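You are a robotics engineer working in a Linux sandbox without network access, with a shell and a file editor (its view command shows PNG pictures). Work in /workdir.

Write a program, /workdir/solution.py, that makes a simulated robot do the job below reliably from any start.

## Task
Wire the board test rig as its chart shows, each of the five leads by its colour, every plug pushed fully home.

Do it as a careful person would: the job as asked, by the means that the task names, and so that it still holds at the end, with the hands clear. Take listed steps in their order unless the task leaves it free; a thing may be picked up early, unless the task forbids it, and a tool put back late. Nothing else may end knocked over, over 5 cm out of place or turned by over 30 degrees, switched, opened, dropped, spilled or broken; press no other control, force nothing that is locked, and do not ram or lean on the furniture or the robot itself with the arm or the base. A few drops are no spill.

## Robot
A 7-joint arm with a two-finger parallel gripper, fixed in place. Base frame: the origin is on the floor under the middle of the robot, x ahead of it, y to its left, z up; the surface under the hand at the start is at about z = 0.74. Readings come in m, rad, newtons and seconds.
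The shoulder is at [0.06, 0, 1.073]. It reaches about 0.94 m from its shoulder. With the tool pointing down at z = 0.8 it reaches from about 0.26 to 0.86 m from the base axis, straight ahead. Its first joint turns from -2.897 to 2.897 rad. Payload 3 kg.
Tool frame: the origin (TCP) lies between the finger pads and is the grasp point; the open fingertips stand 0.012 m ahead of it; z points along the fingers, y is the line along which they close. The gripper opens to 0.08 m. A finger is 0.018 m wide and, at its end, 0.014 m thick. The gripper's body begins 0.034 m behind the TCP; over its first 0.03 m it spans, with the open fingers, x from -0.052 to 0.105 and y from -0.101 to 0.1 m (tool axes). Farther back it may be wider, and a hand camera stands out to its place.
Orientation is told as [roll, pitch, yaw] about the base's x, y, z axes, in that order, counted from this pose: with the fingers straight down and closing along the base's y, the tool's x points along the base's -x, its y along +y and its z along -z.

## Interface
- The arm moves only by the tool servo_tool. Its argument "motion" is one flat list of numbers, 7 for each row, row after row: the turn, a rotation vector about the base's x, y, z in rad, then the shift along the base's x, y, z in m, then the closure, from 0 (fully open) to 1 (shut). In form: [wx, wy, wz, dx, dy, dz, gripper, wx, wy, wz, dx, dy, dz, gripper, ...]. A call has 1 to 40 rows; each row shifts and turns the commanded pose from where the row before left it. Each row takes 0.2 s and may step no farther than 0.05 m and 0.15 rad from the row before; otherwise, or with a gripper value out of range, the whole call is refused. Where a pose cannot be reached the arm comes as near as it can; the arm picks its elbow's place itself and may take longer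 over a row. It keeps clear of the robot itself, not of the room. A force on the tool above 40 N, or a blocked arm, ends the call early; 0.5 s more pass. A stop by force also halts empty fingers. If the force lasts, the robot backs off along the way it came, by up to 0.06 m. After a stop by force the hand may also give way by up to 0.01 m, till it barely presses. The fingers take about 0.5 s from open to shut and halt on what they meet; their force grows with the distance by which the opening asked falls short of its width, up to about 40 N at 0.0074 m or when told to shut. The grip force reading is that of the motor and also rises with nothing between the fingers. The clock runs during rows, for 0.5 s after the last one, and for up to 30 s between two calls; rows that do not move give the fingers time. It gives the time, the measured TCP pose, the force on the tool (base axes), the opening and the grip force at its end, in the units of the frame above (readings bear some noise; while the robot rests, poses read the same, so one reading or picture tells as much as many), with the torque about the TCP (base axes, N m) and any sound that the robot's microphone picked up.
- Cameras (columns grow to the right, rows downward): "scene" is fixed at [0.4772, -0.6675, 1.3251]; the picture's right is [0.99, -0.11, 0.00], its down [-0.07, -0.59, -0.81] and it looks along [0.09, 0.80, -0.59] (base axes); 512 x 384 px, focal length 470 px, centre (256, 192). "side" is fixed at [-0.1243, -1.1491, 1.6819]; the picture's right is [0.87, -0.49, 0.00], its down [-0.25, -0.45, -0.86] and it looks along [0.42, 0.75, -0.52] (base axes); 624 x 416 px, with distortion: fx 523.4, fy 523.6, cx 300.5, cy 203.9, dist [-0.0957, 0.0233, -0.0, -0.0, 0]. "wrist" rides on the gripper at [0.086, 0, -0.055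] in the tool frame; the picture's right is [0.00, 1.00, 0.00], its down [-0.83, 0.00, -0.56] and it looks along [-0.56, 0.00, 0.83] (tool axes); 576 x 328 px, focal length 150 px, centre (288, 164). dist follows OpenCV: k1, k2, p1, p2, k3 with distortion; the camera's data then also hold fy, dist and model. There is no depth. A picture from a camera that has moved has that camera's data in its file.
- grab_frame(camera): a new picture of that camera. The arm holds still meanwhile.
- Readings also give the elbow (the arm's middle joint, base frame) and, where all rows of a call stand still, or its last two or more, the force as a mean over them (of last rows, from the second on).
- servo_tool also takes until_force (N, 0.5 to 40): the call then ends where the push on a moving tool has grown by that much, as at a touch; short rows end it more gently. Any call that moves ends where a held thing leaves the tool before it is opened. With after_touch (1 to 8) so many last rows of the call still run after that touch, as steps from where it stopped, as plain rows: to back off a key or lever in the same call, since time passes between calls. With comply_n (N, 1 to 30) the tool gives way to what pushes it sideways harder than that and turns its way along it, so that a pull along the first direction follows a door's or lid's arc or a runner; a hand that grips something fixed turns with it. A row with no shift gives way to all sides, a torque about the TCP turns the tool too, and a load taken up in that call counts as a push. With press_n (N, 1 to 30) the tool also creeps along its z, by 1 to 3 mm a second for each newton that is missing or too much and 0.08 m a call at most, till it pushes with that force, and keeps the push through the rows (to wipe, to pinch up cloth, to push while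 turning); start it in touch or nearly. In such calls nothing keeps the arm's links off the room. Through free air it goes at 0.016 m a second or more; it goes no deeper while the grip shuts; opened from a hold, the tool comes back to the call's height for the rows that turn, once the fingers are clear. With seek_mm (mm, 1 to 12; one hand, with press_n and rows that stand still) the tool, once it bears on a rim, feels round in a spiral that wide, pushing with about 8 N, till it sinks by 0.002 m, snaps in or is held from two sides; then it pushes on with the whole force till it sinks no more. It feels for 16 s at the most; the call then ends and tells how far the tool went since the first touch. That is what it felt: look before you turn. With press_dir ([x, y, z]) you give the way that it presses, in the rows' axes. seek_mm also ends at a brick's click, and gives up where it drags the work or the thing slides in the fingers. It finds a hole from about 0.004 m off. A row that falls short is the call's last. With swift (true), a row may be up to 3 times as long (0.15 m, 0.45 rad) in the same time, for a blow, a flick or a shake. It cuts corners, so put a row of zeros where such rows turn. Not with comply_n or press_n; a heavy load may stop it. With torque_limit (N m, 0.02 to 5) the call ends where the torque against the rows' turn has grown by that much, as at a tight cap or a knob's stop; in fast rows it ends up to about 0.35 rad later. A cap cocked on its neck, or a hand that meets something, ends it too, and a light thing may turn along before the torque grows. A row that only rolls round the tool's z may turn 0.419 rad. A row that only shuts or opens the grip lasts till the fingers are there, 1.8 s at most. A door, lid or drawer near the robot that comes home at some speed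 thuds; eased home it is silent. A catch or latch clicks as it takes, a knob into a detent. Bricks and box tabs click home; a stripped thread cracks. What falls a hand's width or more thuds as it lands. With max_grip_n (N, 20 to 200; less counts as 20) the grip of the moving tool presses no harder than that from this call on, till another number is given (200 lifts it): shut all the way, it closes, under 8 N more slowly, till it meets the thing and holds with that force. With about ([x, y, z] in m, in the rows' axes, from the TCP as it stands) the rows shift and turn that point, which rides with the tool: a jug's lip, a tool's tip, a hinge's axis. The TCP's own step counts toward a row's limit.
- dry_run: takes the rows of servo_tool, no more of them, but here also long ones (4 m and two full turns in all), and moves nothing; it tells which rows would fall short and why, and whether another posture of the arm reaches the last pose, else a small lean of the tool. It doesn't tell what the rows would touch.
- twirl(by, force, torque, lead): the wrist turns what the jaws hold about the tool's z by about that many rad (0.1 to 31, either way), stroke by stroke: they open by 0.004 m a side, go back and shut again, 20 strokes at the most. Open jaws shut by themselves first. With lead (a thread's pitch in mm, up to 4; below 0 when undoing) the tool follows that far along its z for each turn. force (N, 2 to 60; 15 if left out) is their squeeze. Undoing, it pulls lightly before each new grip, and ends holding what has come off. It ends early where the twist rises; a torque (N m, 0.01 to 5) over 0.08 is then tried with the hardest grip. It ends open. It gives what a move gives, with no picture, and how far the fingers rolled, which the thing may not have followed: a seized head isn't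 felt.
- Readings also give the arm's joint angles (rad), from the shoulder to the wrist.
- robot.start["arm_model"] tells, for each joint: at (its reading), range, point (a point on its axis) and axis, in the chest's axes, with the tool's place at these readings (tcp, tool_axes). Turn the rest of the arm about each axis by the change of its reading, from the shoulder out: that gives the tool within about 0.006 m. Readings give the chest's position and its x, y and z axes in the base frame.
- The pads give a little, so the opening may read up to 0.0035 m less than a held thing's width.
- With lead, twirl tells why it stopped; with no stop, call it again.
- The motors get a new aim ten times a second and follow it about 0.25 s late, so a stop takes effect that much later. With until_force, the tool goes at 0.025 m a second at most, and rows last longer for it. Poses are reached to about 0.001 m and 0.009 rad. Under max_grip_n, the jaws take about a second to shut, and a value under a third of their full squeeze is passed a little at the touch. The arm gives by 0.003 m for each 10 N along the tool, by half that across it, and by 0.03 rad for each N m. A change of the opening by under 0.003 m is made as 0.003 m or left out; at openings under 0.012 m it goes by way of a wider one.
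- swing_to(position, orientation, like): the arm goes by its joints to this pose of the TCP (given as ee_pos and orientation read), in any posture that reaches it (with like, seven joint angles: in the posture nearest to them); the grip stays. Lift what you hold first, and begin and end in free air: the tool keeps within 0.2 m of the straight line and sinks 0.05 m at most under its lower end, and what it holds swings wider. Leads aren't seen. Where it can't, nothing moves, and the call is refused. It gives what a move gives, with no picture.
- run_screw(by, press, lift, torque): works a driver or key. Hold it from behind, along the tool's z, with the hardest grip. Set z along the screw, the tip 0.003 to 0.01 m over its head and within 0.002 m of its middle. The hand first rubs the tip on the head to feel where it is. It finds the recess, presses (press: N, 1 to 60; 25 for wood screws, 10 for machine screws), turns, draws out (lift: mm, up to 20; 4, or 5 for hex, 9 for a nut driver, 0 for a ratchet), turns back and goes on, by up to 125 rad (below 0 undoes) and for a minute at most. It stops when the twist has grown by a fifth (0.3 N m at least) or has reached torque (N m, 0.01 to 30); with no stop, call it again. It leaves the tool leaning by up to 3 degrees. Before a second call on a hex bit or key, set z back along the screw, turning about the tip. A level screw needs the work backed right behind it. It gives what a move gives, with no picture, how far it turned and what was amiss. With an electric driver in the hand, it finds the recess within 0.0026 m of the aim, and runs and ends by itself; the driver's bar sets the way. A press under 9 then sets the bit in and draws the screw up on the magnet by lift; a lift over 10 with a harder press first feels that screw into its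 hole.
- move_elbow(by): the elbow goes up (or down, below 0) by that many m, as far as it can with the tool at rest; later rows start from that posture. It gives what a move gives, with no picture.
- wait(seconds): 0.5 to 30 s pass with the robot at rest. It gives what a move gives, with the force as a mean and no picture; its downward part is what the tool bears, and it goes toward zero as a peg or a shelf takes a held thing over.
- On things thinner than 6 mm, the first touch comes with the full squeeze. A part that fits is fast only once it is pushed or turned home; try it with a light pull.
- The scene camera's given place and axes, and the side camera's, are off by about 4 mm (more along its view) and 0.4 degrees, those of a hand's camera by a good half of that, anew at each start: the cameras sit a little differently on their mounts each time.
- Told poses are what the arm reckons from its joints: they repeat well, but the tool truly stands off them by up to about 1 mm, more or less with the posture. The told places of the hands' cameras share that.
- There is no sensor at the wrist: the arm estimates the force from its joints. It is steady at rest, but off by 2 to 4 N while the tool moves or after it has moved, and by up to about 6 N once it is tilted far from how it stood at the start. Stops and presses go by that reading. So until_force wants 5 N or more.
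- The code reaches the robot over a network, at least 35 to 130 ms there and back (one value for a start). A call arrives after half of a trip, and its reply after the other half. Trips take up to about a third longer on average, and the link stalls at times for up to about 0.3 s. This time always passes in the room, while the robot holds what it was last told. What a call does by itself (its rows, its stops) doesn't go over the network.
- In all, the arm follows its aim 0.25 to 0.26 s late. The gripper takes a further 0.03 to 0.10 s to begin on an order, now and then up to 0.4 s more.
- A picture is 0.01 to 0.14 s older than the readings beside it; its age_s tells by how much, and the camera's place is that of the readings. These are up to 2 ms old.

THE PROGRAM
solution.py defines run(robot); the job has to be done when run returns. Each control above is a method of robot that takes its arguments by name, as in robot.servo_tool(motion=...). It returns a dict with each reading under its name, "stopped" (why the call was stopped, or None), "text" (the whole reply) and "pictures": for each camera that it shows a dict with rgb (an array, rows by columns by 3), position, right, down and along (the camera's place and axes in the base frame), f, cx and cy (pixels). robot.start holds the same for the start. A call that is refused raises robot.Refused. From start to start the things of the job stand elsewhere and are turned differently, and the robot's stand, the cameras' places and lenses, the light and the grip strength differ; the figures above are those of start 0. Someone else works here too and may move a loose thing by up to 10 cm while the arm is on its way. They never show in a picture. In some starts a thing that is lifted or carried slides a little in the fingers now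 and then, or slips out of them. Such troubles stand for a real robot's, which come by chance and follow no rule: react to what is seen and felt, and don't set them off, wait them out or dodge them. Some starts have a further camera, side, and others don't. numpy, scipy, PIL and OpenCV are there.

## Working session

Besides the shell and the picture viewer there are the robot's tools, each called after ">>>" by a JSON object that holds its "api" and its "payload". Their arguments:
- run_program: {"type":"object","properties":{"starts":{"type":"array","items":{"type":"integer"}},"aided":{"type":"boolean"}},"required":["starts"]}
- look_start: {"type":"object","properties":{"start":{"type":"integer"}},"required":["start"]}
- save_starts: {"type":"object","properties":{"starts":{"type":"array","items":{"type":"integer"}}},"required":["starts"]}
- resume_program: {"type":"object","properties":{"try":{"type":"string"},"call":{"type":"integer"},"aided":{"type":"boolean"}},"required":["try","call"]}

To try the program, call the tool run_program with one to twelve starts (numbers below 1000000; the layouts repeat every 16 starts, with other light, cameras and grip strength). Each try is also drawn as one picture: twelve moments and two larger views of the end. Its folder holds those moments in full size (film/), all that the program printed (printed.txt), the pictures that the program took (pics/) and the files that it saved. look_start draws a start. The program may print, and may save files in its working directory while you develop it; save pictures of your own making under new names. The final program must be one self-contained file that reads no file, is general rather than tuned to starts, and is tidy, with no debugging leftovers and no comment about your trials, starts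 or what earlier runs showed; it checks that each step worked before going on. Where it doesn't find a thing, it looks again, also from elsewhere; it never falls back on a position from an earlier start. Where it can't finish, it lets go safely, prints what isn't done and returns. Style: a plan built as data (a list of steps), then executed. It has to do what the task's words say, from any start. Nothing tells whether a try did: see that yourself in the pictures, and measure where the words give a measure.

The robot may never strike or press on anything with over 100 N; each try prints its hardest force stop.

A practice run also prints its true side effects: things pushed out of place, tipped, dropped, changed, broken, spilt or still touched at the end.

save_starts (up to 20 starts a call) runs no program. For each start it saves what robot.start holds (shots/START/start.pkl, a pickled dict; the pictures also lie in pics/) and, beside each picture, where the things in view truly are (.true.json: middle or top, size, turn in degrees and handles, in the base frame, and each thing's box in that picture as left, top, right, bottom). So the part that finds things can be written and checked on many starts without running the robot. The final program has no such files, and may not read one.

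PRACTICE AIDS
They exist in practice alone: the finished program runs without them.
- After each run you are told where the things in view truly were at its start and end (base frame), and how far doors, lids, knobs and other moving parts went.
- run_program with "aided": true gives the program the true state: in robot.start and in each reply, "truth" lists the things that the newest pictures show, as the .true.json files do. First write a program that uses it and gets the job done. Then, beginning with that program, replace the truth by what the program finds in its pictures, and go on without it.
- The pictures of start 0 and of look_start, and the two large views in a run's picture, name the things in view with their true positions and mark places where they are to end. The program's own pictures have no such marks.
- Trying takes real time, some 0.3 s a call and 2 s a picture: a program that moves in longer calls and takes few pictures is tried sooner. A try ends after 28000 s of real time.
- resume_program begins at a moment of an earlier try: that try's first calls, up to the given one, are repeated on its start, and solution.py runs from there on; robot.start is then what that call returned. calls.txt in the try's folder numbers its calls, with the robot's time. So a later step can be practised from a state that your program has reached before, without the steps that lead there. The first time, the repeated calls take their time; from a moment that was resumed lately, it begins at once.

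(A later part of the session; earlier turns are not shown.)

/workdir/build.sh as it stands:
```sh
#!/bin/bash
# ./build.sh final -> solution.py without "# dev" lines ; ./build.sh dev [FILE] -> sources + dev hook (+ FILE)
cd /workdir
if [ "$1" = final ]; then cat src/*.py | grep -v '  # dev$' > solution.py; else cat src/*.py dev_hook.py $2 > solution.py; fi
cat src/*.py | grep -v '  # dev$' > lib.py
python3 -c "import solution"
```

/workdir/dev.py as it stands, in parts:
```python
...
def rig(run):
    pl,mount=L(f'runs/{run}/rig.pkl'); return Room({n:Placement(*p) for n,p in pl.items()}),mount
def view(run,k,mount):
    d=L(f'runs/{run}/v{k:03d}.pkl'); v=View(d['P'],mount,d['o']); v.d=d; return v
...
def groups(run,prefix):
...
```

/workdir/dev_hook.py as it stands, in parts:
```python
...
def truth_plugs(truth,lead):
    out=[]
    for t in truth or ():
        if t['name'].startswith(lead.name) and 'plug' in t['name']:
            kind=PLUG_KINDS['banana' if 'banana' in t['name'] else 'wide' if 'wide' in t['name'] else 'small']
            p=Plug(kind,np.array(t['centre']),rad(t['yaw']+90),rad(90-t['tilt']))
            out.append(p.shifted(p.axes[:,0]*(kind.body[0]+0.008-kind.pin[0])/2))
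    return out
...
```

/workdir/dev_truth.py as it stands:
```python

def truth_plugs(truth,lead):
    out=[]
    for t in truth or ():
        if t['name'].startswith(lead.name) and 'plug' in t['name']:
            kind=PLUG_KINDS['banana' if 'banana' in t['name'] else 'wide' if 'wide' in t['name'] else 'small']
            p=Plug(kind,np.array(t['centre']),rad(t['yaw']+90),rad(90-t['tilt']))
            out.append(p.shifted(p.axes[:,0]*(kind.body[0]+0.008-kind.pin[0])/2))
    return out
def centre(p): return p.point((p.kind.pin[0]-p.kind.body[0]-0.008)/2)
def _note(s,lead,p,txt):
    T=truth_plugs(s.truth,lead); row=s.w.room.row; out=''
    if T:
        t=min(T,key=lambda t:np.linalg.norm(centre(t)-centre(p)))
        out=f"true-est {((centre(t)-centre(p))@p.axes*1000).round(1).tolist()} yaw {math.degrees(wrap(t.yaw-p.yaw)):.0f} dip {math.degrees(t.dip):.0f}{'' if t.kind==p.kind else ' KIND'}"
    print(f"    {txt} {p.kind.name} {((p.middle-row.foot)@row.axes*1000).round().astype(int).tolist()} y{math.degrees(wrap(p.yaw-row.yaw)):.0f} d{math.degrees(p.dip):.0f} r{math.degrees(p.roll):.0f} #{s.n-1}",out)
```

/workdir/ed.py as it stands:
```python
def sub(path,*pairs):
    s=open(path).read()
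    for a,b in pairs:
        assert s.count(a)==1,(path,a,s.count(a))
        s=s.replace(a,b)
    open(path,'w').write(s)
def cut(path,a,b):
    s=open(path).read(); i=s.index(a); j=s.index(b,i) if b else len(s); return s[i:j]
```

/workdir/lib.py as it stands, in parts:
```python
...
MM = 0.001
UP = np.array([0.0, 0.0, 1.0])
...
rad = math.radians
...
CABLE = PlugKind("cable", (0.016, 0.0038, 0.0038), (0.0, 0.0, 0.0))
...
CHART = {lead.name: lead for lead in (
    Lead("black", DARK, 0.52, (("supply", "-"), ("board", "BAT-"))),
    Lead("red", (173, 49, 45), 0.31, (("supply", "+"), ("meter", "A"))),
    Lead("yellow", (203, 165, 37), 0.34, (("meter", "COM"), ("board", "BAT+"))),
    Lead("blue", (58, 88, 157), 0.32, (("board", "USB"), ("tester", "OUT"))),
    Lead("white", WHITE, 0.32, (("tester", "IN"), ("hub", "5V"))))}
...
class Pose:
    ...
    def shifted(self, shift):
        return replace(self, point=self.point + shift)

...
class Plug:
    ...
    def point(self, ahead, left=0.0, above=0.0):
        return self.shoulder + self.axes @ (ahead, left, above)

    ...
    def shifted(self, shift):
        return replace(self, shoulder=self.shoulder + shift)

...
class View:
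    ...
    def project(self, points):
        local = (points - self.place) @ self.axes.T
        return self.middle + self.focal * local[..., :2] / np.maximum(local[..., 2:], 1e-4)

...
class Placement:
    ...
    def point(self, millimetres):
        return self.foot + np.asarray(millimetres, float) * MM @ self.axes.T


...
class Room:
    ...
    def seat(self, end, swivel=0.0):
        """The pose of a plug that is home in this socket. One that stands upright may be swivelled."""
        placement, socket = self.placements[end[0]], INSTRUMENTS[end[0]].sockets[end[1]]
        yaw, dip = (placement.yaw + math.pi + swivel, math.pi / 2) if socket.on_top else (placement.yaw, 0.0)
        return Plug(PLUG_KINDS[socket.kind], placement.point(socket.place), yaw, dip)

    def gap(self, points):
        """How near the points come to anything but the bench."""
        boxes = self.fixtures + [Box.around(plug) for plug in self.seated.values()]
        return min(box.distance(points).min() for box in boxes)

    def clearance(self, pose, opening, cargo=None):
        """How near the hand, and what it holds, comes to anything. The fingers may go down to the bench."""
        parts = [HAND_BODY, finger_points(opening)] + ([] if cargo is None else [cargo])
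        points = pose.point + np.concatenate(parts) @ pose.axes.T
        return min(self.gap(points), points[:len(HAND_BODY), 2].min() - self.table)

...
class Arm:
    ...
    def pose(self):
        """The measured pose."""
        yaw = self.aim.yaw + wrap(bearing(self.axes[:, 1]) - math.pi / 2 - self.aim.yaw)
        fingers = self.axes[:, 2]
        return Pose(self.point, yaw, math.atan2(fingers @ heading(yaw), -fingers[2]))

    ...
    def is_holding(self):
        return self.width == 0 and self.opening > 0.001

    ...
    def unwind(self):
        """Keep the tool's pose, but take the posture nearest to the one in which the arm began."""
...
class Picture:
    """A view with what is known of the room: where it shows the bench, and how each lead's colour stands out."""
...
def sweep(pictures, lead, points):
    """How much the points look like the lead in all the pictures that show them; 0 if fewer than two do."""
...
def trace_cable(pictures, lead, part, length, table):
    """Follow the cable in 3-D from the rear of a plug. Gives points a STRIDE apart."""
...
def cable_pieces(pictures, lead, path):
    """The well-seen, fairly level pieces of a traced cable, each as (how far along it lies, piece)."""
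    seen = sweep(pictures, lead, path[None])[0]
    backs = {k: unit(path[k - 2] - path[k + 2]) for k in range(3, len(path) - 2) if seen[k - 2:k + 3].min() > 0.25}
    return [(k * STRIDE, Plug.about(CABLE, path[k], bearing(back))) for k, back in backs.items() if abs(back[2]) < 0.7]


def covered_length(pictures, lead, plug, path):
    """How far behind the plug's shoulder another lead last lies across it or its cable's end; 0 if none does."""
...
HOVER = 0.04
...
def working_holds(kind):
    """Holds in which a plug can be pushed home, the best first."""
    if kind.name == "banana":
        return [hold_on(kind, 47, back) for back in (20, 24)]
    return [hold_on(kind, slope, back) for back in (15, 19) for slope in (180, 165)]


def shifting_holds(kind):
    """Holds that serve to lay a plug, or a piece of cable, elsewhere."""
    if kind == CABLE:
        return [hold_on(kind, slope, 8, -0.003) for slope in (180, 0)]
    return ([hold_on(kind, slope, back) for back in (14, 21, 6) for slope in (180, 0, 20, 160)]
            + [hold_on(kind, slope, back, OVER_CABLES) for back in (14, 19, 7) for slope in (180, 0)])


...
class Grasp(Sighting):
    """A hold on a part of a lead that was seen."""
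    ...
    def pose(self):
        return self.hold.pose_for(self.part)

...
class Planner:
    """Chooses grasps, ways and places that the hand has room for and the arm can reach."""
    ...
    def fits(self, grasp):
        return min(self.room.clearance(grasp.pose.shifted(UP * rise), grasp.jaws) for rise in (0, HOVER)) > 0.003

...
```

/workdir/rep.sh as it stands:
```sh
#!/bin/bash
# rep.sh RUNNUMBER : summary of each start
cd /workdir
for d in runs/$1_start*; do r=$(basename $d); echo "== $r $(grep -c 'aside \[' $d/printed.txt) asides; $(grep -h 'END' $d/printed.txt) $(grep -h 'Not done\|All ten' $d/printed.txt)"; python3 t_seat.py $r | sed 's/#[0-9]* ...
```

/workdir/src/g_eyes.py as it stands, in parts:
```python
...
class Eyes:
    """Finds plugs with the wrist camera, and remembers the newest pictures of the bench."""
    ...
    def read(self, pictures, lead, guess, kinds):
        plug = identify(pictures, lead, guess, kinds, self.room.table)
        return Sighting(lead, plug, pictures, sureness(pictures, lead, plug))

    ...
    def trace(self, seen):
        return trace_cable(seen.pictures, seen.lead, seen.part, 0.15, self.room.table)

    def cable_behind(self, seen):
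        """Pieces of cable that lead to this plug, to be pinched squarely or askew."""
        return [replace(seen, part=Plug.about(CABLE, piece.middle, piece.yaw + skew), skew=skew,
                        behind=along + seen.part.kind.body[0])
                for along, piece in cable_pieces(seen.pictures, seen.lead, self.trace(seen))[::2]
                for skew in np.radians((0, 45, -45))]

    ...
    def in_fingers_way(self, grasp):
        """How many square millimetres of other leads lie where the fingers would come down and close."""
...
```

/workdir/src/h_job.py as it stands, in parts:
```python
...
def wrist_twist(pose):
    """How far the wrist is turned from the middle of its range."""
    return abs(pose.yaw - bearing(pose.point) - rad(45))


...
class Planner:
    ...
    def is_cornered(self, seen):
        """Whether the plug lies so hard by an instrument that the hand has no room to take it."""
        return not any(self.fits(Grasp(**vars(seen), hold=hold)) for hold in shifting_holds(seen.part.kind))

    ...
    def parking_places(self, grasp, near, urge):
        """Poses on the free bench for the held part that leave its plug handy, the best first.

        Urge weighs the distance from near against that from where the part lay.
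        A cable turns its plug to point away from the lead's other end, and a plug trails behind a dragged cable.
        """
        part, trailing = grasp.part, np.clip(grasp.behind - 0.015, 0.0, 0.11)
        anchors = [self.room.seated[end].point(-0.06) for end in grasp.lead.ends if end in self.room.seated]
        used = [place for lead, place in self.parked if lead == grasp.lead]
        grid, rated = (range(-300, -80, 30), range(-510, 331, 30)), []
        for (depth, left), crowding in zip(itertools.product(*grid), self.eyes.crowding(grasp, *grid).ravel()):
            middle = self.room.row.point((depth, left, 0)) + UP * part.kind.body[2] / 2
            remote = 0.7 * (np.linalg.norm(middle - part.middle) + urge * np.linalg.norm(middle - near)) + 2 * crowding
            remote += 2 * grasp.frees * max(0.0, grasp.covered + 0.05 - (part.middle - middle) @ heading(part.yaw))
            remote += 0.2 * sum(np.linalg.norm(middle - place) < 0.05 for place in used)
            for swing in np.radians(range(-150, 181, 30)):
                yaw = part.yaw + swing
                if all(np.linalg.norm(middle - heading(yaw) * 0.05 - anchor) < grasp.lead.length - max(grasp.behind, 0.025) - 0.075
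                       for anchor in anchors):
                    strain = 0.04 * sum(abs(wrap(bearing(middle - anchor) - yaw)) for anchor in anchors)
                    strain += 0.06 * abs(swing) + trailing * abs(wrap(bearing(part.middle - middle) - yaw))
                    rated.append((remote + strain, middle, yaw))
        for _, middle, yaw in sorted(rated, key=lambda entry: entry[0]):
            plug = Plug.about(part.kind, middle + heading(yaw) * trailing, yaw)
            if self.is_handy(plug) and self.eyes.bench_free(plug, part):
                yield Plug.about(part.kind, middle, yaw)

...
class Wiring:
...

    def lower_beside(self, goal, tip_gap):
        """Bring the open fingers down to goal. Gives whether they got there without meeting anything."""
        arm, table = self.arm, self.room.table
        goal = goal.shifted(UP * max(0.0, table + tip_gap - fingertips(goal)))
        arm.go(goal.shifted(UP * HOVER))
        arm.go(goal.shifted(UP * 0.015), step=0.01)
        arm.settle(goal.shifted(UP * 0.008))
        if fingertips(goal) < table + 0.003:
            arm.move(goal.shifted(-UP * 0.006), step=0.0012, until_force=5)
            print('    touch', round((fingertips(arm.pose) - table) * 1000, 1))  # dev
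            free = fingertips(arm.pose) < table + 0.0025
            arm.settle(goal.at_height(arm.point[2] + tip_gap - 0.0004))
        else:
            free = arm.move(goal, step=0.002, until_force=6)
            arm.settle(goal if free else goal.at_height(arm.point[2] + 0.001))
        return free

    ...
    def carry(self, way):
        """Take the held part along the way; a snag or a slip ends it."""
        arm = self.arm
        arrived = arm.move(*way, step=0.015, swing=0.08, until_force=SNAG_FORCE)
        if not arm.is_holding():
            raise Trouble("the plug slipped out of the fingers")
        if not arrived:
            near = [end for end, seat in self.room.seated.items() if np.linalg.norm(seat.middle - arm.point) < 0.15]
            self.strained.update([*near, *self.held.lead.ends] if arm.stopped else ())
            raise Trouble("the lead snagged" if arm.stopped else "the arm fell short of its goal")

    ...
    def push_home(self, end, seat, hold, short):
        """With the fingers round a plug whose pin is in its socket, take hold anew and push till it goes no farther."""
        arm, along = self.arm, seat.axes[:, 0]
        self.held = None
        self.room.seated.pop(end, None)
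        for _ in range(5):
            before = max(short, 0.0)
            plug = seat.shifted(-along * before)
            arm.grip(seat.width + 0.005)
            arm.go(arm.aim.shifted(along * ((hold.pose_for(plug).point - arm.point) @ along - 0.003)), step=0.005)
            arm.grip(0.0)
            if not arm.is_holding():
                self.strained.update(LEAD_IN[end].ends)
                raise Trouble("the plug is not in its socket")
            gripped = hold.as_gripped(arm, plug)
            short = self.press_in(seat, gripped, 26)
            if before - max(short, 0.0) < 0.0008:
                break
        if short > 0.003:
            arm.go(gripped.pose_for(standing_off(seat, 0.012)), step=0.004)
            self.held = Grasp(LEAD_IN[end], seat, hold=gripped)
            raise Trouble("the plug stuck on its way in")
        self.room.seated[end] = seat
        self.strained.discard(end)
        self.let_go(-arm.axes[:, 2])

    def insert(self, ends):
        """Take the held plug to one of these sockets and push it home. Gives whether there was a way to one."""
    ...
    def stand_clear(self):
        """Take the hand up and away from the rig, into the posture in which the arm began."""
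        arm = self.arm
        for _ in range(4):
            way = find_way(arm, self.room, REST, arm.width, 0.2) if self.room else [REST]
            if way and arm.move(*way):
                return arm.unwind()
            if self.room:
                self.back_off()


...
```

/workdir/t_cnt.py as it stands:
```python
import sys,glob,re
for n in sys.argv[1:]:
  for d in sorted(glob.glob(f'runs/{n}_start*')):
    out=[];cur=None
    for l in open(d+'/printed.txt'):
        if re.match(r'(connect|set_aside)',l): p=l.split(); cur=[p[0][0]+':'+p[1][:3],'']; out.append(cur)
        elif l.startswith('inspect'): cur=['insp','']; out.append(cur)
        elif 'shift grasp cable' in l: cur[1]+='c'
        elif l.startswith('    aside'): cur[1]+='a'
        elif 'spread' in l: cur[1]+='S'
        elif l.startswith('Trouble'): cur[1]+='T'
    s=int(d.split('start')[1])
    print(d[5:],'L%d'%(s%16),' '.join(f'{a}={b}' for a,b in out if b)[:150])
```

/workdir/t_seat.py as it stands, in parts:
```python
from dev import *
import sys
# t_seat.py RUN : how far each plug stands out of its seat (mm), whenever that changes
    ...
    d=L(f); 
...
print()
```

View /workdir/v/m.png

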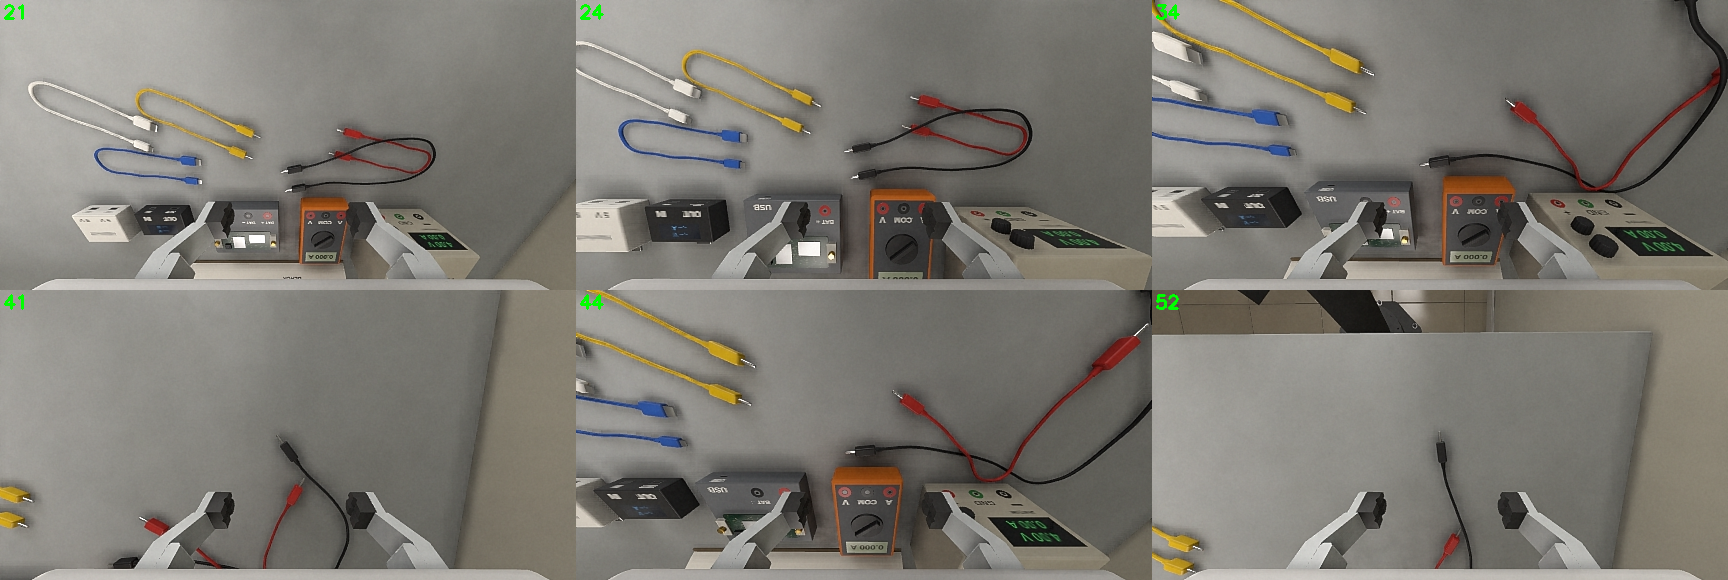

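```bash
cd /workdir && cat > t_do.py <<'EOF'
from dev import *
runs='024_start48 024_start49 027_start66 024_start51 027_start68 017_start5 027_start70 024_start55 024_start56 027_start89 024_start58 027_start75 024_start60 024_start61 022_start14 025_start79'.split()
for r in runs:
    room,mount=rig(r); pl=Planner(None,room,None); o=[]
    ks=[g for n,g in groups(r,'find') if n=='black'][0][:4]
    vs=[view(r,k,mount) for k in ks]
    for name in CHART:
        lead=CHART[name]; T=sum((truth_plugs(v.d['truth'],lead) for v in vs),[])
        t=min(T,key=lambda t:room.gap(t.middle))
        if room.gap(t.middle)>0.05: continue
        s=f"{name} {t.kind.name} {((t.middle-room.row.foot)@room.row.axes*1000).round()[:2]} gap {room.gap(t.middle)*1000:.0f} shift:"
        s+=str(sum(pl.fits(Grasp(lead,t,hold=h)) for h in shifting_holds(t.kind)))+' work:'+str(sum(pl.fits(Grasp(lead,t,hold=h)) for h in working_holds(t.kind)))
        o.append(s)
    print('L',int(r.split('start')[1])%16,' | '.join(o))
EOF
python3 t_do.py
```

```text
L 0 black banana [-25. -54.] gap 26 shift:0 work:0
L 1 black banana [-33. -41.] gap 33 shift:0 work:0
L 2 
L 3 
L 4 
L 5 blue small [ -19. -185.] gap 28 shift:6 work:0
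L 6 black banana [-32. -52.] gap 33 shift:2 work:0 | blue small [ -18. -269.] gap 38 shift:18 work:4
L 7 blue small [ -22. -321.] gap 42 shift:18 work:4
L 8 black banana [ -31. -123.] gap 40 shift:6 work:0 | blue small [ -10. -359.] gap 29 shift:10 work:4
L 9 black banana [-43. -45.] gap 43 shift:4 work:0 | blue small [ -18. -366.] gap 37 shift:13 work:2
L 10 black banana [-31. -34.] gap 31 shift:0 work:0
L 11 black banana [-25. -50.] gap 25 shift:0 work:0
L 12 blue small [ -13. -383.] gap 33 shift:16 work:3 | white small [ -35. -205.] gap 44 shift:10 work:2
L 13 black banana [ -21. -105.] gap 30 shift:4 work:0
L 14 black banana [ -33. -118.] gap 42 shift:14 work:0 | blue small [  -6. -346.] gap 24 shift:0 work:0
L 15 black banana [-47. -30.] gap 47 shift:16 work:0 | blue small [   7. -273.] gap 12 shift:0 work:0
```

```bash
cd /workdir && cp -r src src_027 && cat > /tmp/e.py <<'EOF'
import sys; sys.path.insert(0,'/workdir')
from ed import *
sub('src/g_eyes.py',("return trace_cable(seen.pictures, seen.lead, seen.part, 0.15, self.room.table)",
 "return trace_cable(seen.pictures, seen.lead, seen.part, max(0.15, seen.lead.length / 2 - 0.03), self.room.table)"))
sub('src/h_job.py',
("""            remote += 0.2 * sum(""","""            remote += 2 * (part.kind == CABLE and not grasp.frees) * max(0.0, grasp.behind + 0.07 + depth * MM)
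            remote += 0.2 * sum("""),
("""        if not arrived:
            near = [end for end, seat in self.room.seated.items() if np.linalg.norm(seat.middle - arm.point) < 0.15]
            self.strained.update([*near, *self.held.lead.ends] if arm.stopped else ())
            raise""","""        if not arrived:
            raise"""),
("""    def lower_beside(self""","""    def note_strain(self):
        \"\"\"After a stop by force, note the plugs that may have been pulled at: those near, and the held lead's.\"\"\"
        if self.room and self.arm.stopped:
            self.strained.update(end for end, seat in self.room.seated.items()
                                 if np.linalg.norm(seat.middle - self.arm.point) < 0.2
                                 or self.held and end in self.held.lead.ends)

    def lower_beside(self"""),
("""        arm = self.arm
        if self.held and arm.is_holding():
            try:""","""        arm = self.arm
        self.note_strain()
        if self.held and arm.is_holding():
            try:"""),
("""                return arm.unwind()
            if self.room:""","""                return arm.unwind()
            self.note_strain()
            if self.room:"""),
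("if before - max(short, 0.0) < 0.0008:","if before - max(short, 0.0) < 0.0008 and short > -0.002:"),
)
EOF
python3 /tmp/e.py && ./build.sh dev && cat > t_do.py <<'EOF'
from dev import *
runs='024_start48 024_start49 024_start58 027_start75 027_start70'.split()
for r in runs:
    room,mount=rig(r); eyes=Eyes(None,room); pl=Planner(None,room,eyes)
    g=[g for n,g in groups(r,'find') if n=='black'][0]
    vs=[view(r,k,mount) for k in g]; pics=[Picture(v,room) for v in vs]
    eyes.wide=pics[:4]; pics=pics[4:7]
    lead=CHART['black']; T=sum((truth_plugs(v.d['truth'],lead) for v in vs),[])
    t=min(T,key=lambda t:room.gap(t.middle))
    t0=time.time()
    seen=eyes.read(pics,lead,t,[t.kind]); seen=replace(seen,covered=covered_length(pics,lead,seen.part,eyes.trace(seen)))
    out=[]
    for s in eyes.cable_behind(seen):
        for h in shifting_holds(CABLE):
            gr=Grasp(**vars(s),hold=h)
            if pl.fits(gr):
                out.append((eyes.in_fingers_way(gr)+40+400*s.behind+15*abs(s.skew)+5*max(0,wrist_twist(gr.pose)-rad(90)),s,gr))
    out.sort(key=lambda x:x[0])
    print(r,round(seen.score,2),seen.covered,round(time.time()-t0,1),[(round(c),round(s.behind,3),round(s.skew,1),((s.part.middle-room.row.foot)@room.row.axes*1000).round().tolist()) for c,s,_ in out[:3]])
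    if out:
        gr=out[0][2]
        for p in itertools.islice(pl.parking_places(gr,room.row.point((-130,188,0)),0.4),3):
            print('    ',((p.middle-room.row.foot)@room.row.axes*1000).round().tolist(),round(math.degrees(p.yaw-gr.part.yaw)))
EOF
python3 t_do.py
```

```text
024_start48 0.85 0.0 0.8 [(106, 0.063, np.float64(0.8), [-35.0, -5.0, 3.0]), (106, 0.063, np.float64(0.8), [-35.0, -5.0, 3.0]), (121, 0.123, np.float64(-0.8), [-45.0, 54.0, 2.0])]
     [-180.0, -0.0, 2.0] 0
     [-180.0, -0.0, 2.0] 30
     [-210.0, 30.0, 2.0] 0
024_start49 0.82 0.0 0.9 [(69, 0.073, np.float64(0.0), [-51.0, 12.0, 2.0]), (71, 0.073, np.float64(0.0), [-51.0, 12.0, 2.0]), (100, 0.053, np.float64(0.8), [-45.0, -4.0, 6.0])]
     [-150.0, 30.0, 2.0] 0
     [-150.0, -0.0, 2.0] 0
     [-240.0, 210.0, 2.0] 30
024_start58 0.66 0.0 0.8 [(121, 0.123, np.float64(-0.8), [-43.0, 77.0, 2.0]), (127, 0.113, np.float64(-0.8), [-42.0, 67.0, 2.0]), (128, 0.103, np.float64(-0.8), [-42.0, 57.0, 2.0])]
     [-240.0, 210.0, 2.0] 90
     [-240.0, 180.0, 2.0] 90
     [-240.0, 150.0, 2.0] 90
027_start75 0.78 0.0 0.8 []
027_start70 0.89 0.0 0.7 []
```

```bash
cd /workdir && sed -i 's|max(0.15, seen.lead.length / 2 - 0.03)|0.55 * seen.lead.length|' src/g_eyes.py && ./build.sh dev && python3 t_do.py
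```

```text
024_start48 0.85 0.0 1.0 [(106, 0.063, np.float64(0.8), [-35.0, -5.0, 3.0]), (106, 0.063, np.float64(0.8), [-35.0, -5.0, 3.0]), (121, 0.123, np.float64(-0.8), [-45.0, 54.0, 2.0])]
     [-180.0, -0.0, 2.0] 0
     [-180.0, -0.0, 2.0] 30
     [-210.0, 30.0, 2.0] 0
024_start49 0.82 0.0 1.2 [(69, 0.073, np.float64(0.0), [-51.0, 12.0, 2.0]), (71, 0.073, np.float64(0.0), [-51.0, 12.0, 2.0]), (100, 0.053, np.float64(0.8), [-45.0, -4.0, 6.0])]
     [-150.0, 30.0, 2.0] 0
     [-150.0, -0.0, 2.0] 0
     [-240.0, 210.0, 2.0] 30
024_start58 0.66 0.0 0.9 [(121, 0.123, np.float64(-0.8), [-43.0, 77.0, 2.0]), (127, 0.113, np.float64(-0.8), [-42.0, 67.0, 2.0]), (128, 0.103, np.float64(-0.8), [-42.0, 57.0, 2.0])]
     [-240.0, 210.0, 2.0] 90
     [-240.0, 180.0, 2.0] 90
     [-240.0, 150.0, 2.0] 90
027_start75 0.78 0.0 0.9 []
027_start70 0.89 0.0 1.0 []
```

```bash
cd /workdir && cat > t_do2.py <<'EOF'
from dev import *
for r in '027_start75 027_start70'.split():
    room,mount=rig(r); eyes=Eyes(None,room); pl=Planner(None,room,eyes)
    g=[g for n,g in groups(r,'find') if n=='black'][0]
    vs=[view(r,k,mount) for k in g]; pics=[Picture(v,room) for v in vs]
    eyes.wide=pics[:4]; pics=pics[4:7]
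    lead=CHART['black']; T=sum((truth_plugs(v.d['truth'],lead) for v in vs),[])
    t=min(T,key=lambda t:room.gap(t.middle))
    seen=eyes.read(pics,lead,t,[t.kind])
    for name,ps in (('near',pics),('near+wide',pics+eyes.wide)):
        path=trace_cable(ps,lead,seen.part,0.286,room.table)
        print(r,name,((path[::4]-room.row.foot)@room.row.axes*1000).round().astype(int).tolist())
        print((sweep(ps,lead,path[None])[0][::4]).round(1))
        s2=replace(seen,pictures=ps)
        best={}
        for s in eyes.cable_behind(s2):
            for h in shifting_holds(CABLE):
                gr=Grasp(**vars(s),hold=h)
                c=min(room.clearance(gr.pose.shifted(UP*z),gr.jaws) for z in (0,HOVER))
                best[round(s.behind*1000)]=max(best.get(round(s.behind*1000),-99),round(c*1000))
        print(best)
EOF
python3 t_do2.py
```

```text
027_start75 near [[-28, -36, 6], [-32, -16, 5], [-34, 3, 2], [-37, 22, 7], [-34, 39, 2], [-33, 59, 3], [-34, 79, 5], [-35, 98, 6], [-34, 116, 2], [-36, 136, 2], [-40, 156, 2], [-47, 174, 2], [-53, 193, 2], [-60, 212, 2], [-66, 231, 2]]
[1. 1. 1. 1. 1. 1. 1. 1. 1. 1. 1. 0. 0. 0. 0.]
{43: -1, 53: -1, 63: 0, 73: -1, 83: 0, 93: 1, 103: 2, 113: 0, 123: -1, 133: -3, 143: -2, 153: 1, 163: 3, 173: 1, 183: -2, 193: -11, 203: -20, 213: -8, 223: -5}
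027_start75 near+wide [[-28, -36, 6], [-32, -16, 6], [-35, 4, 3], [-35, 23, 2], [-34, 43, 2], [-33, 63, 2], [-33, 83, 3], [-34, 103, 2], [-36, 123, 3], [-39, 143, 3], [-44, 162, 3], [-52, 180, 2], [-68, 190, 6], [-87, 196, 4], [-105, 191, 2]]
[1. 1. 1. 1. 1. 1. 1. 1. 1. 1. 1. 1. 1. 1. 1.]
{43: 0, 53: 2, 63: 1, 73: -1, 83: 0, 93: 1, 103: 0, 113: -2, 123: -1, 133: 0, 143: -2, 153: 0, 163: 0, 173: -2, 183: -11, 193: -16, 203: -11, 213: -4, 223: 4, 233: 14, 243: 10, 253: 13, 263: 32, 273: 32, 283: 35, 293: 44, 303: 43}
027_start70 near [[-29, -36, 6], [-26, -17, 5], [-22, 3, 2], [-18, 22, 2], [-14, 42, 3], [-9, 61, 3], [-5, 80, 2], [-5, 100, 2], [-2, 120, 3], [4, 139, 2], [10, 158, 3], [12, 178, 3], [9, 196, 8], [-8, 203, 13], [-19, 191, 23]]
[0.9 0.9 0.8 0.9 0.9 0.9 0.8 0.8 0.8 0.8 0.8 0.8 0.8 1.  1. ]
{43: 0, 53: -5, 63: -7, 73: -8, 83: -8, 93: -8, 103: -7, 113: -8, 123: -7, 133: -4, 143: -12, 153: -16, 163: -15, 173: -17, 183: -21, 193: -24, 203: -27, 213: -31, 223: -35, 233: -40, 243: -33, 253: -32, 263: -33, 273: -22, 283: -14, 293: -12, 303: -14}
027_start70 near+wide [[-29, -36, 6], [-26, -17, 6], [-22, 3, 3], [-18, 22, 2], [-13, 41, 2], [-9, 61, 3], [-5, 80, 2], [-4, 100, 2], [-1, 120, 2], [4, 139, 2], [11, 158, 2], [12, 178, 3], [12, 198, 3], [-2, 211, 5], [-21, 210, 3]]
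[0.9 0.7 0.7 0.7 0.7 0.7 0.6 0.6 0.7 0.7 0.7 0.8 0.8 0.9 0.8]
{43: 0, 53: -5, 63: -7, 73: -8, 83: -8, 93: -8, 103: -8, 113: -8, 123: -6, 133: -4, 143: -12, 153: -16, 163: -17, 173: -19, 183: -22, 193: -24, 203: -27, 213: -31, 223: -34, 233: -41, 243: -33, 253: -31, 263: -35, 273: -22, 283: -21, 293: -10, 303: -8}
```

```bash
cd /workdir && cat > t_do2.py <<'EOF'
from dev import *
import sys
for r in '027_start66 027_start68 027_start70 027_start89 025_start64 025_start79'.split():
    room,mount=rig(r); eyes=Eyes(None,room)
    done=set()
    for n,g in groups(r,'find'):
        if n in done or len(g)<7: continue
        done.add(n)
        vs=[view(r,k,mount) for k in g[:7]]; pics=[Picture(v,room) for v in vs]
        wide=pics[:4]; pics=pics[4:7]
        lead=CHART[n]; T=truth_plugs(vs[5].d['truth'],lead)
        if not T: continue
        t=min(T,key=lambda t:np.linalg.norm(vs[5].project(t.middle)-(288,164)))
        seen=eyes.read(pics,lead,t,[t.kind])
        a=trace_cable(pics,lead,seen.part,0.15,room.table); b=trace_cable(pics+wide,lead,seen.part,0.55*lead.length,room.table)
        d=np.array([np.linalg.norm((b-p)[:,:2],axis=1).min() for p in a])*1000
        print(r,n,len(cable_pieces(pics,lead,a)),len(cable_pieces(pics+wide,lead,b)),'of',len(b)-5,'dev',d[::4].round(1),'z',((a[:,2]-room.table)*1000).mean().round(1),((b[:31,2]-room.table)*1000).mean().round(1))
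EOF
python3 t_do2.py
```

```text
027_start66 black 19 38 of 53 dev [0.  2.3 2.4 0.1 1.3 0.3 1.7 0.1] z 5.3 5.1
027_start66 red 26 30 of 30 dev [0.  0.  0.3 0.4 0.3 0.3 0.3 0.9] z 2.9 2.8
027_start66 yellow 26 33 of 33 dev [0.  1.5 1.8 1.6 1.6 1.5 1.3 1.3] z 4.0 2.8
027_start66 blue 26 31 of 31 dev [0.  0.  0.  0.7 0.1 0.2 0.9 0.9] z 3.8 3.0
027_start66 white 26 31 of 31 dev [0.  0.7 0.4 0.4 0.4 1.5 1.8 2.4] z 4.5 4.4
027_start68 black 26 53 of 53 dev [0.  0.  0.1 0.  0.  0.1 0.1 0.1] z 3.3 3.5
027_start68 red 20 30 of 30 dev [0.  0.  0.7 0.  0.  1.5 2.8 8.5] z 9.9 2.8
027_start68 yellow 26 33 of 33 dev [0.  0.2 1.  0.3 2.  3.  1.7 1.9] z 3.5 3.0
027_start68 blue 26 31 of 31 dev [0.  0.7 0.8 0.7 0.7 0.7 1.5 0.7] z 5.7 5.7
027_start68 white 26 31 of 31 dev [0.  0.1 0.7 0.8 0.3 1.  1.  0.8] z 3.2 3.4
027_start70 black 26 53 of 53 dev [0.  0.1 0.1 0.  0.7 0.1 0.3 0.3] z 3.0 2.8
027_start70 red 26 30 of 30 dev [0.  0.  0.  0.7 0.1 0.2 0.2 2. ] z 3.0 3.1
027_start70 yellow 26 33 of 33 dev [0.  0.  0.5 0.4 0.7 0.3 0.7 0.7] z 2.7 2.8
027_start70 blue 26 29 of 31 dev [0.  0.  0.1 0.7 1.4 0.7 0.3 0.4] z 4.9 4.0
027_start70 white 21 25 of 31 dev [0.  0.7 0.7 1.5 1.6 1.5 1.9 1.5] z 5.0 5.5
027_start89 black 26 53 of 53 dev [0.  0.  0.1 0.7 0.1 0.7 0.6 0.1] z 4.2 3.3
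027_start89 red 26 30 of 30 dev [0.  0.  0.  0.  0.  0.  0.  1.4] z 5.2 4.6
027_start89 yellow 26 33 of 33 dev [0.  0.  0.8 1.5 1.5 0.3 0.3 0.8] z 3.2 4.1
027_start89 blue 26 31 of 31 dev [0.  0.  1.4 0.6 0.6 1.3 0.3 2.5] z 3.9 3.3
027_start89 white 25 30 of 31 dev [0.  2.2 1.3 1.1 1.1 1.2 1.  3.6] z 4.5 4.4
025_start64 black 26 53 of 53 dev [0.  0.9 0.6 0.6 0.5 0.6 0.5 0.4] z 2.3 3.0
025_start64 red 26 30 of 30 dev [0.  0.7 0.1 0.2 0.2 0.3 1.2 0.4] z 4.0 3.8
025_start64 yellow 26 33 of 33 dev [0.  0.  0.2 0.1 0.  0.  0.  0. ] z 3.1 3.2
025_start64 blue 26 31 of 31 dev [0.  0.  0.1 0.2 0.7 1.5 0.1 0.8] z 3.7 3.2
025_start64 white 26 31 of 31 dev [0.  0.1 0.2 0.2 0.2 0.3 0.3 0.4] z 3.2 4.0
025_start79 black 26 53 of 53 dev [0.  0.  0.7 0.9 0.3 1.1 1.2 0.7] z 2.9 3.6
025_start79 red 26 30 of 30 dev [0.  0.  0.9 0.7 0.4 0.4 1.7 6.3] z 4.0 2.9
025_start79 yellow 26 33 of 33 dev [0.  0.4 1.5 4.  2.3 1.9 2.3 3.4] z 3.6 4.0
025_start79 blue 26 31 of 31 dev [0.  0.  0.2 0.1 0.  0.  0.1 0.1] z 2.6 2.3
025_start79 white 24 28 of 31 dev [0.  0.7 0.7 1.4 1.3 0.6 0.6 0.3] z 4.1 2.9
```

```bash
cd /workdir && cat > /tmp/e.py <<'EOF'
import sys; sys.path.insert(0,'/workdir')
from ed import *
sub('src/g_eyes.py',("return trace_cable(seen.pictures, seen.lead, seen.part, 0.55 * seen.lead.length, self.room.table)",
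 "return trace_cable(seen.pictures + self.wide, seen.lead, seen.part, 0.55 * seen.lead.length, self.room.table)"),
 ("cable_pieces(seen.pictures, seen.lead, self.trace(seen))[::2]","cable_pieces(seen.pictures + self.wide, seen.lead, self.trace(seen))[::2]"))
EOF
python3 /tmp/e.py && ./build.sh dev && python3 t_do.py
```

```text
024_start48 0.85 0.0 1.3 [(106, 0.063, np.float64(0.8), [-35.0, -5.0, 3.0]), (106, 0.063, np.float64(0.8), [-35.0, -5.0, 3.0]), (121, 0.103, np.float64(-0.8), [-43.0, 34.0, 2.0])]
     [-180.0, -0.0, 2.0] 0
     [-180.0, -0.0, 2.0] 30
     [-210.0, 30.0, 2.0] 0
024_start49 0.82 0.0 1.5 [(101, 0.063, np.float64(0.8), [-49.0, 5.0, 4.0]), (103, 0.063, np.float64(0.8), [-49.0, 5.0, 4.0]), (108, 0.053, np.float64(0.8), [-46.0, -4.0, 5.0])]
     [-150.0, -0.0, 2.0] -30
     [-240.0, 180.0, 2.0] 0
     [-180.0, -30.0, 2.0] 0
024_start58 0.66 0.0 1.2 [(121, 0.123, np.float64(-0.8), [-43.0, 77.0, 2.0]), (123, 0.103, np.float64(-0.8), [-42.0, 57.0, 2.0]), (126, 0.133, np.float64(-0.8), [-45.0, 87.0, 2.0])]
     [-240.0, 210.0, 2.0] 90
     [-240.0, 180.0, 2.0] 90
     [-240.0, 150.0, 2.0] 90
027_start75 0.78 0.0 1.3 [(143, 0.253, np.float64(0.0), [-55.0, 183.0, 3.0]), (146, 0.263, np.float64(0.0), [-64.0, 188.0, 5.0]), (149, 0.273, np.float64(0.0), [-72.0, 193.0, 5.0])]
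     [-300.0, 240.0, 2.0] 30
     [-300.0, 210.0, 2.0] 30
     [-300.0, 180.0, 2.0] 30
027_start70 0.89 0.0 1.1 []
```

```bash
cd /workdir && cat > /tmp/e.py <<'EOF'
import sys; sys.path.insert(0,'/workdir')
from ed import *
sub('src/h_job.py',('''        """Whether the plug lies so hard by an instrument that the hand has no room to take it."""
        return not any(self.fits(Grasp(**vars(seen), hold=hold)) for hold in shifting_holds(seen.part.kind))''',
'''        """Whether the plug lies so hard by an instrument that the hand has little or no room to take it."""
        holds = working_holds if self.room.gap(seen.part.middle) < 0.045 else shifting_holds
        return not any(self.fits(Grasp(**vars(seen), hold=hold)) for hold in holds(seen.part.kind))'''))
EOF
python3 /tmp/e.py && ./build.sh dev
```

```text
(no output)
```

>>> {"api": "run_program", "payload": {"starts": [91,86,90,77,78], "aided": true}}

```text
start 91: the program ran to its end; ended at 1387 s after 1210 calls; force stops 0; side effects: none; picture: runs/028_start91/film.png
truly, at the start (base frame, m): red test lead middle [0.327, 0.63, 0.743]; red banana plug middle [0.36, 0.535, 0.746], turned -149.0 degrees; red banana plug middle [0.395, 0.557, 0.746], turned -149.0 degrees; yellow test lead middle [0.538, 0.321, 0.743]; yellow banana plug middle [0.482, 0.41, 0.746], turned 21.0 degrees; yellow banana plug middle [0.521, 0.425, 0.746], turned 21.0 degrees; black test lead middle [0.365, 0.615, 0.745]; black banana plug middle [0.476, 0.515, 0.746], turned -123.0 degrees; black banana plug middle [0.499, 0.55, 0.746], turned -123.0 degrees; white usb lead middle [0.646, 0.198, 0.742]; white wide usb plug middle [0.593, 0.279, 0.744], turned 20.0 degrees; white small usb plug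 middle [0.633, 0.294, 0.744], turned 20.0 degrees; blue usb lead middle [0.676, 0.302, 0.742]; blue wide usb plug middle [0.599, 0.369, 0.744], turned 37.0 degrees; blue small usb plug middle [0.633, 0.394, 0.744], turned 37.0 degrees
truly, at the end (base frame, m): red test lead middle [0.407, 0.619, 0.779]; red banana plug middle [0.469, 0.638, 0.787], turned 136.0 degrees; red banana plug middle [0.411, 0.697, 0.766], turned -45.0 degrees; yellow test lead middle [0.563, 0.614, 0.843]; yellow banana plug middle [0.49, 0.617, 0.787], turned -89.0 degrees; yellow banana plug middle [0.575, 0.544, 0.779], turned 135.0 degrees; black test lead middle [0.434, 0.595, 0.772]; black banana plug middle [0.602, 0.517, 0.779], turned 135.0 degrees; black banana plug middle [0.358, 0.751, 0.766], turned -45.0 degrees; white usb lead middle [0.703, 0.271, 0.747]; white wide usb plug middle [0.783, 0.309, 0.754], turned -45.0 degrees; white small usb plug middle [0.728, 0.364, 0.753], turned -44.0 degrees; blue usb lead middle [0.614, 0.36, 0.747]; blue wide usb plug middle [0.697, 0.396, 0.753], turned -45.0 degrees; blue small usb plug middle [0.618, 0.46, 0.753], turned -45.0 degrees
                                                                                                                                                                                                                                                                                                                                                                                                                                                                                                                                                                                                                                                                                                                                                                                                                                                                                                                                                                                                                                                                                                                                                                                                                                                 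                                                                                                                                                                                                                                                                                                                                                                                                                                                                                                                                                                                                                                                                                                                                                                                                                                                                                                                                                                                                                                                                                                                                                                                                                                                                                                                                                 .

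start 86: the program ran to its end; ended at 1427 s after 1212 calls; force stops 0; side effects: none; picture: runs/028_start86/film.png
truly, at the start (base frame, m): red test lead middle [0.288, 0.566, 0.743]; red banana plug middle [0.32, 0.472, 0.746], turned -150.0 degrees; red banana plug middle [0.356, 0.493, 0.746], turned -150.0 degrees; yellow test lead middle [0.448, 0.185, 0.743]; yellow banana plug middle [0.382, 0.266, 0.746], turned 28.0 degrees; yellow banana plug middle [0.419, 0.286, 0.746], turned 27.0 degrees; black test lead middle [0.391, 0.584, 0.742]; black banana plug middle [0.459, 0.449, 0.746], turned -145.0 degrees; black banana plug middle [0.494, 0.473, 0.746], turned -145.0 degrees; white usb lead middle [0.664, 0.171, 0.744]; white wide usb plug middle [0.57, 0.195, 0.744], turned 64.0 degrees; white small usb plug middle [0.59, 0.232, 0.744], turned 63.0 degrees; blue usb lead middle [0.681, 0.235, 0.743]; blue wide usb plug middle [0.619, 0.317, 0.744], turned 27.0 degrees; blue small usb plug middle [0.656, 0.331, 0.744], turned 24.0 degrees
truly, at the end (base frame, m): red test lead middle [0.404, 0.547, 0.793]; red banana plug middle [0.469, 0.567, 0.787], turned 135.0 degrees; red banana plug middle [0.411, 0.627, 0.766], turned -45.0 degrees; yellow test lead middle [0.564, 0.544, 0.839]; yellow banana plug middle [0.49, 0.547, 0.787], turned -88.0 degrees; yellow banana plug middle [0.575, 0.473, 0.779], turned 134.0 degrees; black test lead middle [0.456, 0.521, 0.774]; black banana plug middle [0.602, 0.446, 0.779], turned 135.0 degrees; black banana plug middle [0.358, 0.68, 0.766], turned -45.0 degrees; white usb lead middle [0.714, 0.197, 0.748]; white wide usb plug middle [0.783, 0.238, 0.754], turned -45.0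 degrees; white small usb plug middle [0.728, 0.293, 0.753], turned -45.0 degrees; blue usb lead middle [0.621, 0.287, 0.746]; blue wide usb plug middle [0.697, 0.325, 0.753], turned -45.0 degrees; blue small usb plug middle [0.618, 0.389, 0.753], turned -45.0 degrees
                                                                                                                                                                                                                                                                                                                                                                                                                                                                                                                                                                                                                                                                                                                                                                                                                                                                                                                                                                                                                                                                                                                                                                                                                                                                                                                                                                                                                                                                                                                                                                                                                                                                                                                                                                                                                                                                                                                                                                                                                                                                                                                                                                                                                   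                                                                                                                                                                                                                                                                                                                                                                               .

start 90: the program ran to its end; ended at 1475 s after 1210 calls; force stops 0; side effects: none; picture: runs/028_start90/film.png
truly, at the start (base frame, m): red test lead middle [0.248, 0.453, 0.743]; red banana plug middle [0.317, 0.38, 0.746], turned -125.0 degrees; red banana plug middle [0.341, 0.415, 0.746], turned -125.0 degrees; yellow test lead middle [0.469, 0.328, 0.744]; yellow banana plug middle [0.412, 0.418, 0.746], turned 5.0 degrees; yellow banana plug middle [0.454, 0.422, 0.746], turned 5.0 degrees; black test lead middle [0.278, 0.632, 0.742]; black banana plug middle [0.386, 0.525, 0.746], turned -127.0 degrees; black banana plug middle [0.411, 0.558, 0.746], turned -127.0 degrees; white usb lead middle [0.568, 0.225, 0.742]; white wide usb plug middle [0.478, 0.262, 0.744], turned 55.0 degrees; white small usb plug middle [0.503, 0.296, 0.744], turned 55.0 degrees; blue usb lead middle [0.622, 0.324, 0.742]; blue wide usb plug middle [0.525, 0.355, 0.744], turned 61.0 degrees; blue small usb plug middle [0.546, 0.391, 0.744], turned 61.0 degrees
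truly, at the end (base frame, m): red test lead middle [0.343, 0.62, 0.775]; red banana plug middle [0.399, 0.638, 0.787], turned 137.0 degrees; red banana plug middle [0.341, 0.697, 0.766], turned -45.0 degrees; yellow test lead middle [0.461, 0.578, 0.833]; yellow banana plug middle [0.419, 0.617, 0.787], turned -90.0 degrees; yellow banana plug middle [0.504, 0.544, 0.779], turned 133.0 degrees; black test lead middle [0.371, 0.583, 0.785]; black banana plug middle [0.287, 0.751, 0.766], turned -45.0 degrees; black banana plug middle [0.531, 0.517, 0.779], turned 134.0 degrees; white usb lead middle [0.624, 0.275, 0.747]; white wide usb plug middle [0.713, 0.309, 0.754], turned -45.0 degrees; white small usb plug middle [0.657, 0.364, 0.753], turned -45.0 degrees; blue usb lead middle [0.538, 0.359, 0.747]; blue wide usb plug middle [0.626, 0.396, 0.753], turned -45.0 degrees; blue small usb plug middle [0.548, 0.46, 0.753], turned -45.0 degrees
                                                                                                                                                                                                                                                                                                                                                                                                                                                                                                                                                                                                                                                                                                                                                                                                                                                                                                                                                                                                                                                                                                                                                                                                                                                                                                                                                                                                                                                                                            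                                                                                                                                                                                                                                                                                                                                                                                                                                                                                                                                                                                                                                                                                                                                                                                                                                                                                                                                                                                                                                                                                                      .

start 77: the program ran to its end; ended at 1367 s after 1208 calls; force stops 0; side effects: none; picture: runs/028_start77/film.png
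truly, at the start (base frame, m): red test lead middle [0.235, 0.513, 0.743]; red banana plug middle [0.295, 0.433, 0.746], turned -131.0 degrees; red banana plug middle [0.322, 0.464, 0.746], turned -131.0 degrees; yellow test lead middle [0.464, 0.331, 0.743]; yellow banana plug middle [0.365, 0.365, 0.746], turned 59.0 degrees; yellow banana plug middle [0.386, 0.401, 0.746], turned 59.0 degrees; black test lead middle [0.387, 0.651, 0.742]; black banana plug middle [0.463, 0.534, 0.746], turned -159.0 degrees; black banana plug middle [0.503, 0.549, 0.746], turned -160.0 degrees; white usb lead middle [0.597, 0.248, 0.742]; white wide usb plug middle [0.543, 0.329, 0.744], turned 21.0 degrees; white small usb plug middle [0.582, 0.343, 0.744], turned 21.0 degrees; blue usb lead middle [0.738, 0.279, 0.742]; blue wide usb plug middle [0.648, 0.326, 0.744], turned 50.0 degrees; blue small usb plug middle [0.676, 0.358, 0.744], turned 50.0 degrees
truly, at the end (base frame, m): red test lead middle [0.371, 0.653, 0.79]; red banana plug middle [0.434, 0.673, 0.787], turned 135.0 degrees; red banana plug middle [0.376, 0.733, 0.766], turned -45.0 degrees; yellow test lead middle [0.528, 0.65, 0.84]; yellow banana plug middle [0.455, 0.653, 0.787], turned -91.0 degrees; yellow banana plug middle [0.54, 0.579, 0.779], turned 135.0 degrees; black test lead middle [0.417, 0.62, 0.774]; black banana plug middle [0.566, 0.552, 0.779], turned 135.0 degrees; black banana plug middle [0.322, 0.786, 0.766], turned -45.0 degrees; white usb lead middle [0.664, 0.308, 0.748]; white wide usb plug middle [0.748, 0.345, 0.754], turned -45.0 degrees; white small usb plug middle [0.693, 0.4, 0.753], turned -45.0 degrees; blue usb lead middle [0.579, 0.394, 0.747]; blue wide usb plug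 middle [0.662, 0.431, 0.753], turned -45.0 degrees; blue small usb plug middle [0.583, 0.495, 0.753], turned -45.0 degrees
                                                                                                                                                                                                                                                                                                                                                                                                                                                                                                                                                                                                                                                                                                                                                                                                                                                                                                                                                                                                                                                                                                                                                                                                                                                                                                                                                                                                                                                                                                                                                                                                                                                                                                                                                                                                                                                                                                                                                                                                                                                                                                                                                                                                                                                                                                                                                                    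                                                                                                                                                                                                                              .

start 78: the program ran to its end; ended at 1607 s after 1384 calls; force stops 0; side effects: none; picture: runs/028_start78/film.png
truly, at the start (base frame, m): red test lead middle [0.239, 0.538, 0.743]; red banana plug middle [0.321, 0.481, 0.746], turned -112.0 degrees; red banana plug middle [0.337, 0.52, 0.746], turned -112.0 degrees; yellow test lead middle [0.499, 0.29, 0.743]; yellow banana plug middle [0.395, 0.279, 0.746], turned 85.0 degrees; yellow banana plug middle [0.399, 0.32, 0.746], turned 85.0 degrees; black test lead middle [0.382, 0.531, 0.742]; black banana plug middle [0.491, 0.422, 0.746], turned -110.0 degrees; black banana plug middle [0.506, 0.462, 0.746], turned -110.0 degrees; white usb lead middle [0.643, 0.198, 0.742]; white wide usb plug middle [0.548, 0.216, 0.744], turned 68.0 degrees; white small usb plug middle [0.559, 0.239, 0.744], turned 78.0 degrees; blue usb lead middle [0.732, 0.232, 0.742]; blue wide usb plug middle [0.651, 0.293, 0.744], turned 41.0 degrees; blue small usb plug middle [0.683, 0.321, 0.744], turned 41.0 degrees
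truly, at the end (base frame, m): red test lead middle [0.377, 0.614, 0.799]; red banana plug middle [0.376, 0.662, 0.766], turned -45.0 degrees; red banana plug middle [0.434, 0.603, 0.787], turned 136.0 degrees; yellow test lead middle [0.528, 0.577, 0.842]; yellow banana plug middle [0.455, 0.582, 0.787], turned -90.0 degrees; yellow banana plug middle [0.539, 0.508, 0.779], turned 135.0 degrees; black test lead middle [0.405, 0.594, 0.79]; black banana plug middle [0.567, 0.482, 0.779], turned 136.0 degrees; black banana plug middle [0.323, 0.715, 0.766], turned -44.0 degrees; white usb lead middle [0.671, 0.234, 0.747]; white wide usb plug middle [0.748, 0.274, 0.754], turned -45.0 degrees; white small usb plug middle [0.693, 0.329, 0.753], turned -45.0 degrees; blue usb lead middle [0.565, 0.325, 0.747]; blue wide usb plug middle [0.662, 0.36, 0.753], turned -45.0 degrees; blue small usb plug middle [0.583, 0.424, 0.753], turned -45.0 degrees
                                                                                                                                                                                                                                                                                                                                                                                                                                                                                                                                                                                                                                                                                                                                                                                                                                                                                                                                                                                                                                                                                                                                                                                                                                                                                                                                                                                                                                                                                            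                                                                                                                                                                                                                                                                                                                                                                                                                                                                                                                                                                                                                                                                                                                                                                                                                                                                                                                                                                                                                                                                                                      .
```

```bash
cd /workdir && ./rep.sh 028 && python3 t_cnt.py 028
```

```text
== 028_start77 4 asides; END 1367.4  All ten plugs are home.
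t256 -:0.6; t439 +:-0.2; t526 A:-0.7; t644 BAT+:-0.4; t727 COM:-0.7; t806 USB:0.1; t879 OUT:0.6; t1020 IN:-0.5; t1159 5V:0.4; t1306 BAT-:-0.4; 
== 028_start78 8 asides; END 1606.8  All ten plugs are home.
t257 -:-0.5; t434 +:-0.6; t746 A:-0.4; t874 BAT+:-0.3; t964 COM:-0.4; t1112 OUT:0.4; t1185 USB:-0.1; t1319 IN:-0.6; t1394 5V:0.6; t1547 BAT-:-0.3; 
== 028_start86 4 asides; END 1427.4  All ten plugs are home.
t268 -:0.2; t450 +:-0.0; t534 A:-0.3; t658 BAT+:-0.1; t752 COM:-0.3; t826 USB:0.2; t899 OUT:0.3; t1133 IN:-0.1; t1216 5V:0.9; t1366 BAT-:-0.1; 
== 028_start90 3 asides; END 1474.7  All ten plugs are home.
t268 -:-0.8; t392 +:-0.9; t480 A:-0.1; t608 BAT+:0.3; t936 COM:-0.1; t1014 USB:-1.4; t1091 OUT:-0.4; t1172 5V:-0.7; t1249 IN:-0.8; t1410 BAT-:0.3; 
Trouble in step ('connect', 'yellow', 1, 0): the plug is no longer where it was
Trouble in step ('connect', 'yellow', 1, 0): the plug is no longer where it was
== 028_start91 3 asides; END 1387.3  All ten plugs are home.
t366 -:0.7; t484 +:0.6; t542 -:-0.0; t571 A:-0.4; t790 BAT+:-0.1; t874 COM:-0.4; t947 USB:0.1; t1019 OUT:1.0; t1068 OUT:0.3; t1091 IN:-0.0; t1170 5V:1.1; t1326 BAT-:-0.1; 
Trouble in step ('connect', 'black', 0): the fingers closed on nothing
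028_start77 L13 c:bla=aa c:whi=caa
028_start78 L14 c:bla=aa c:red=acacaa c:blu=ca c:whi=ca
028_start86 L6 c:bla=aa c:whi=caca
028_start90 L10 c:bla=ca c:yel=aT c:yel=T c:yel=a
028_start91 L11 c:bla=cT c:bla=caa s:bla=ca
```

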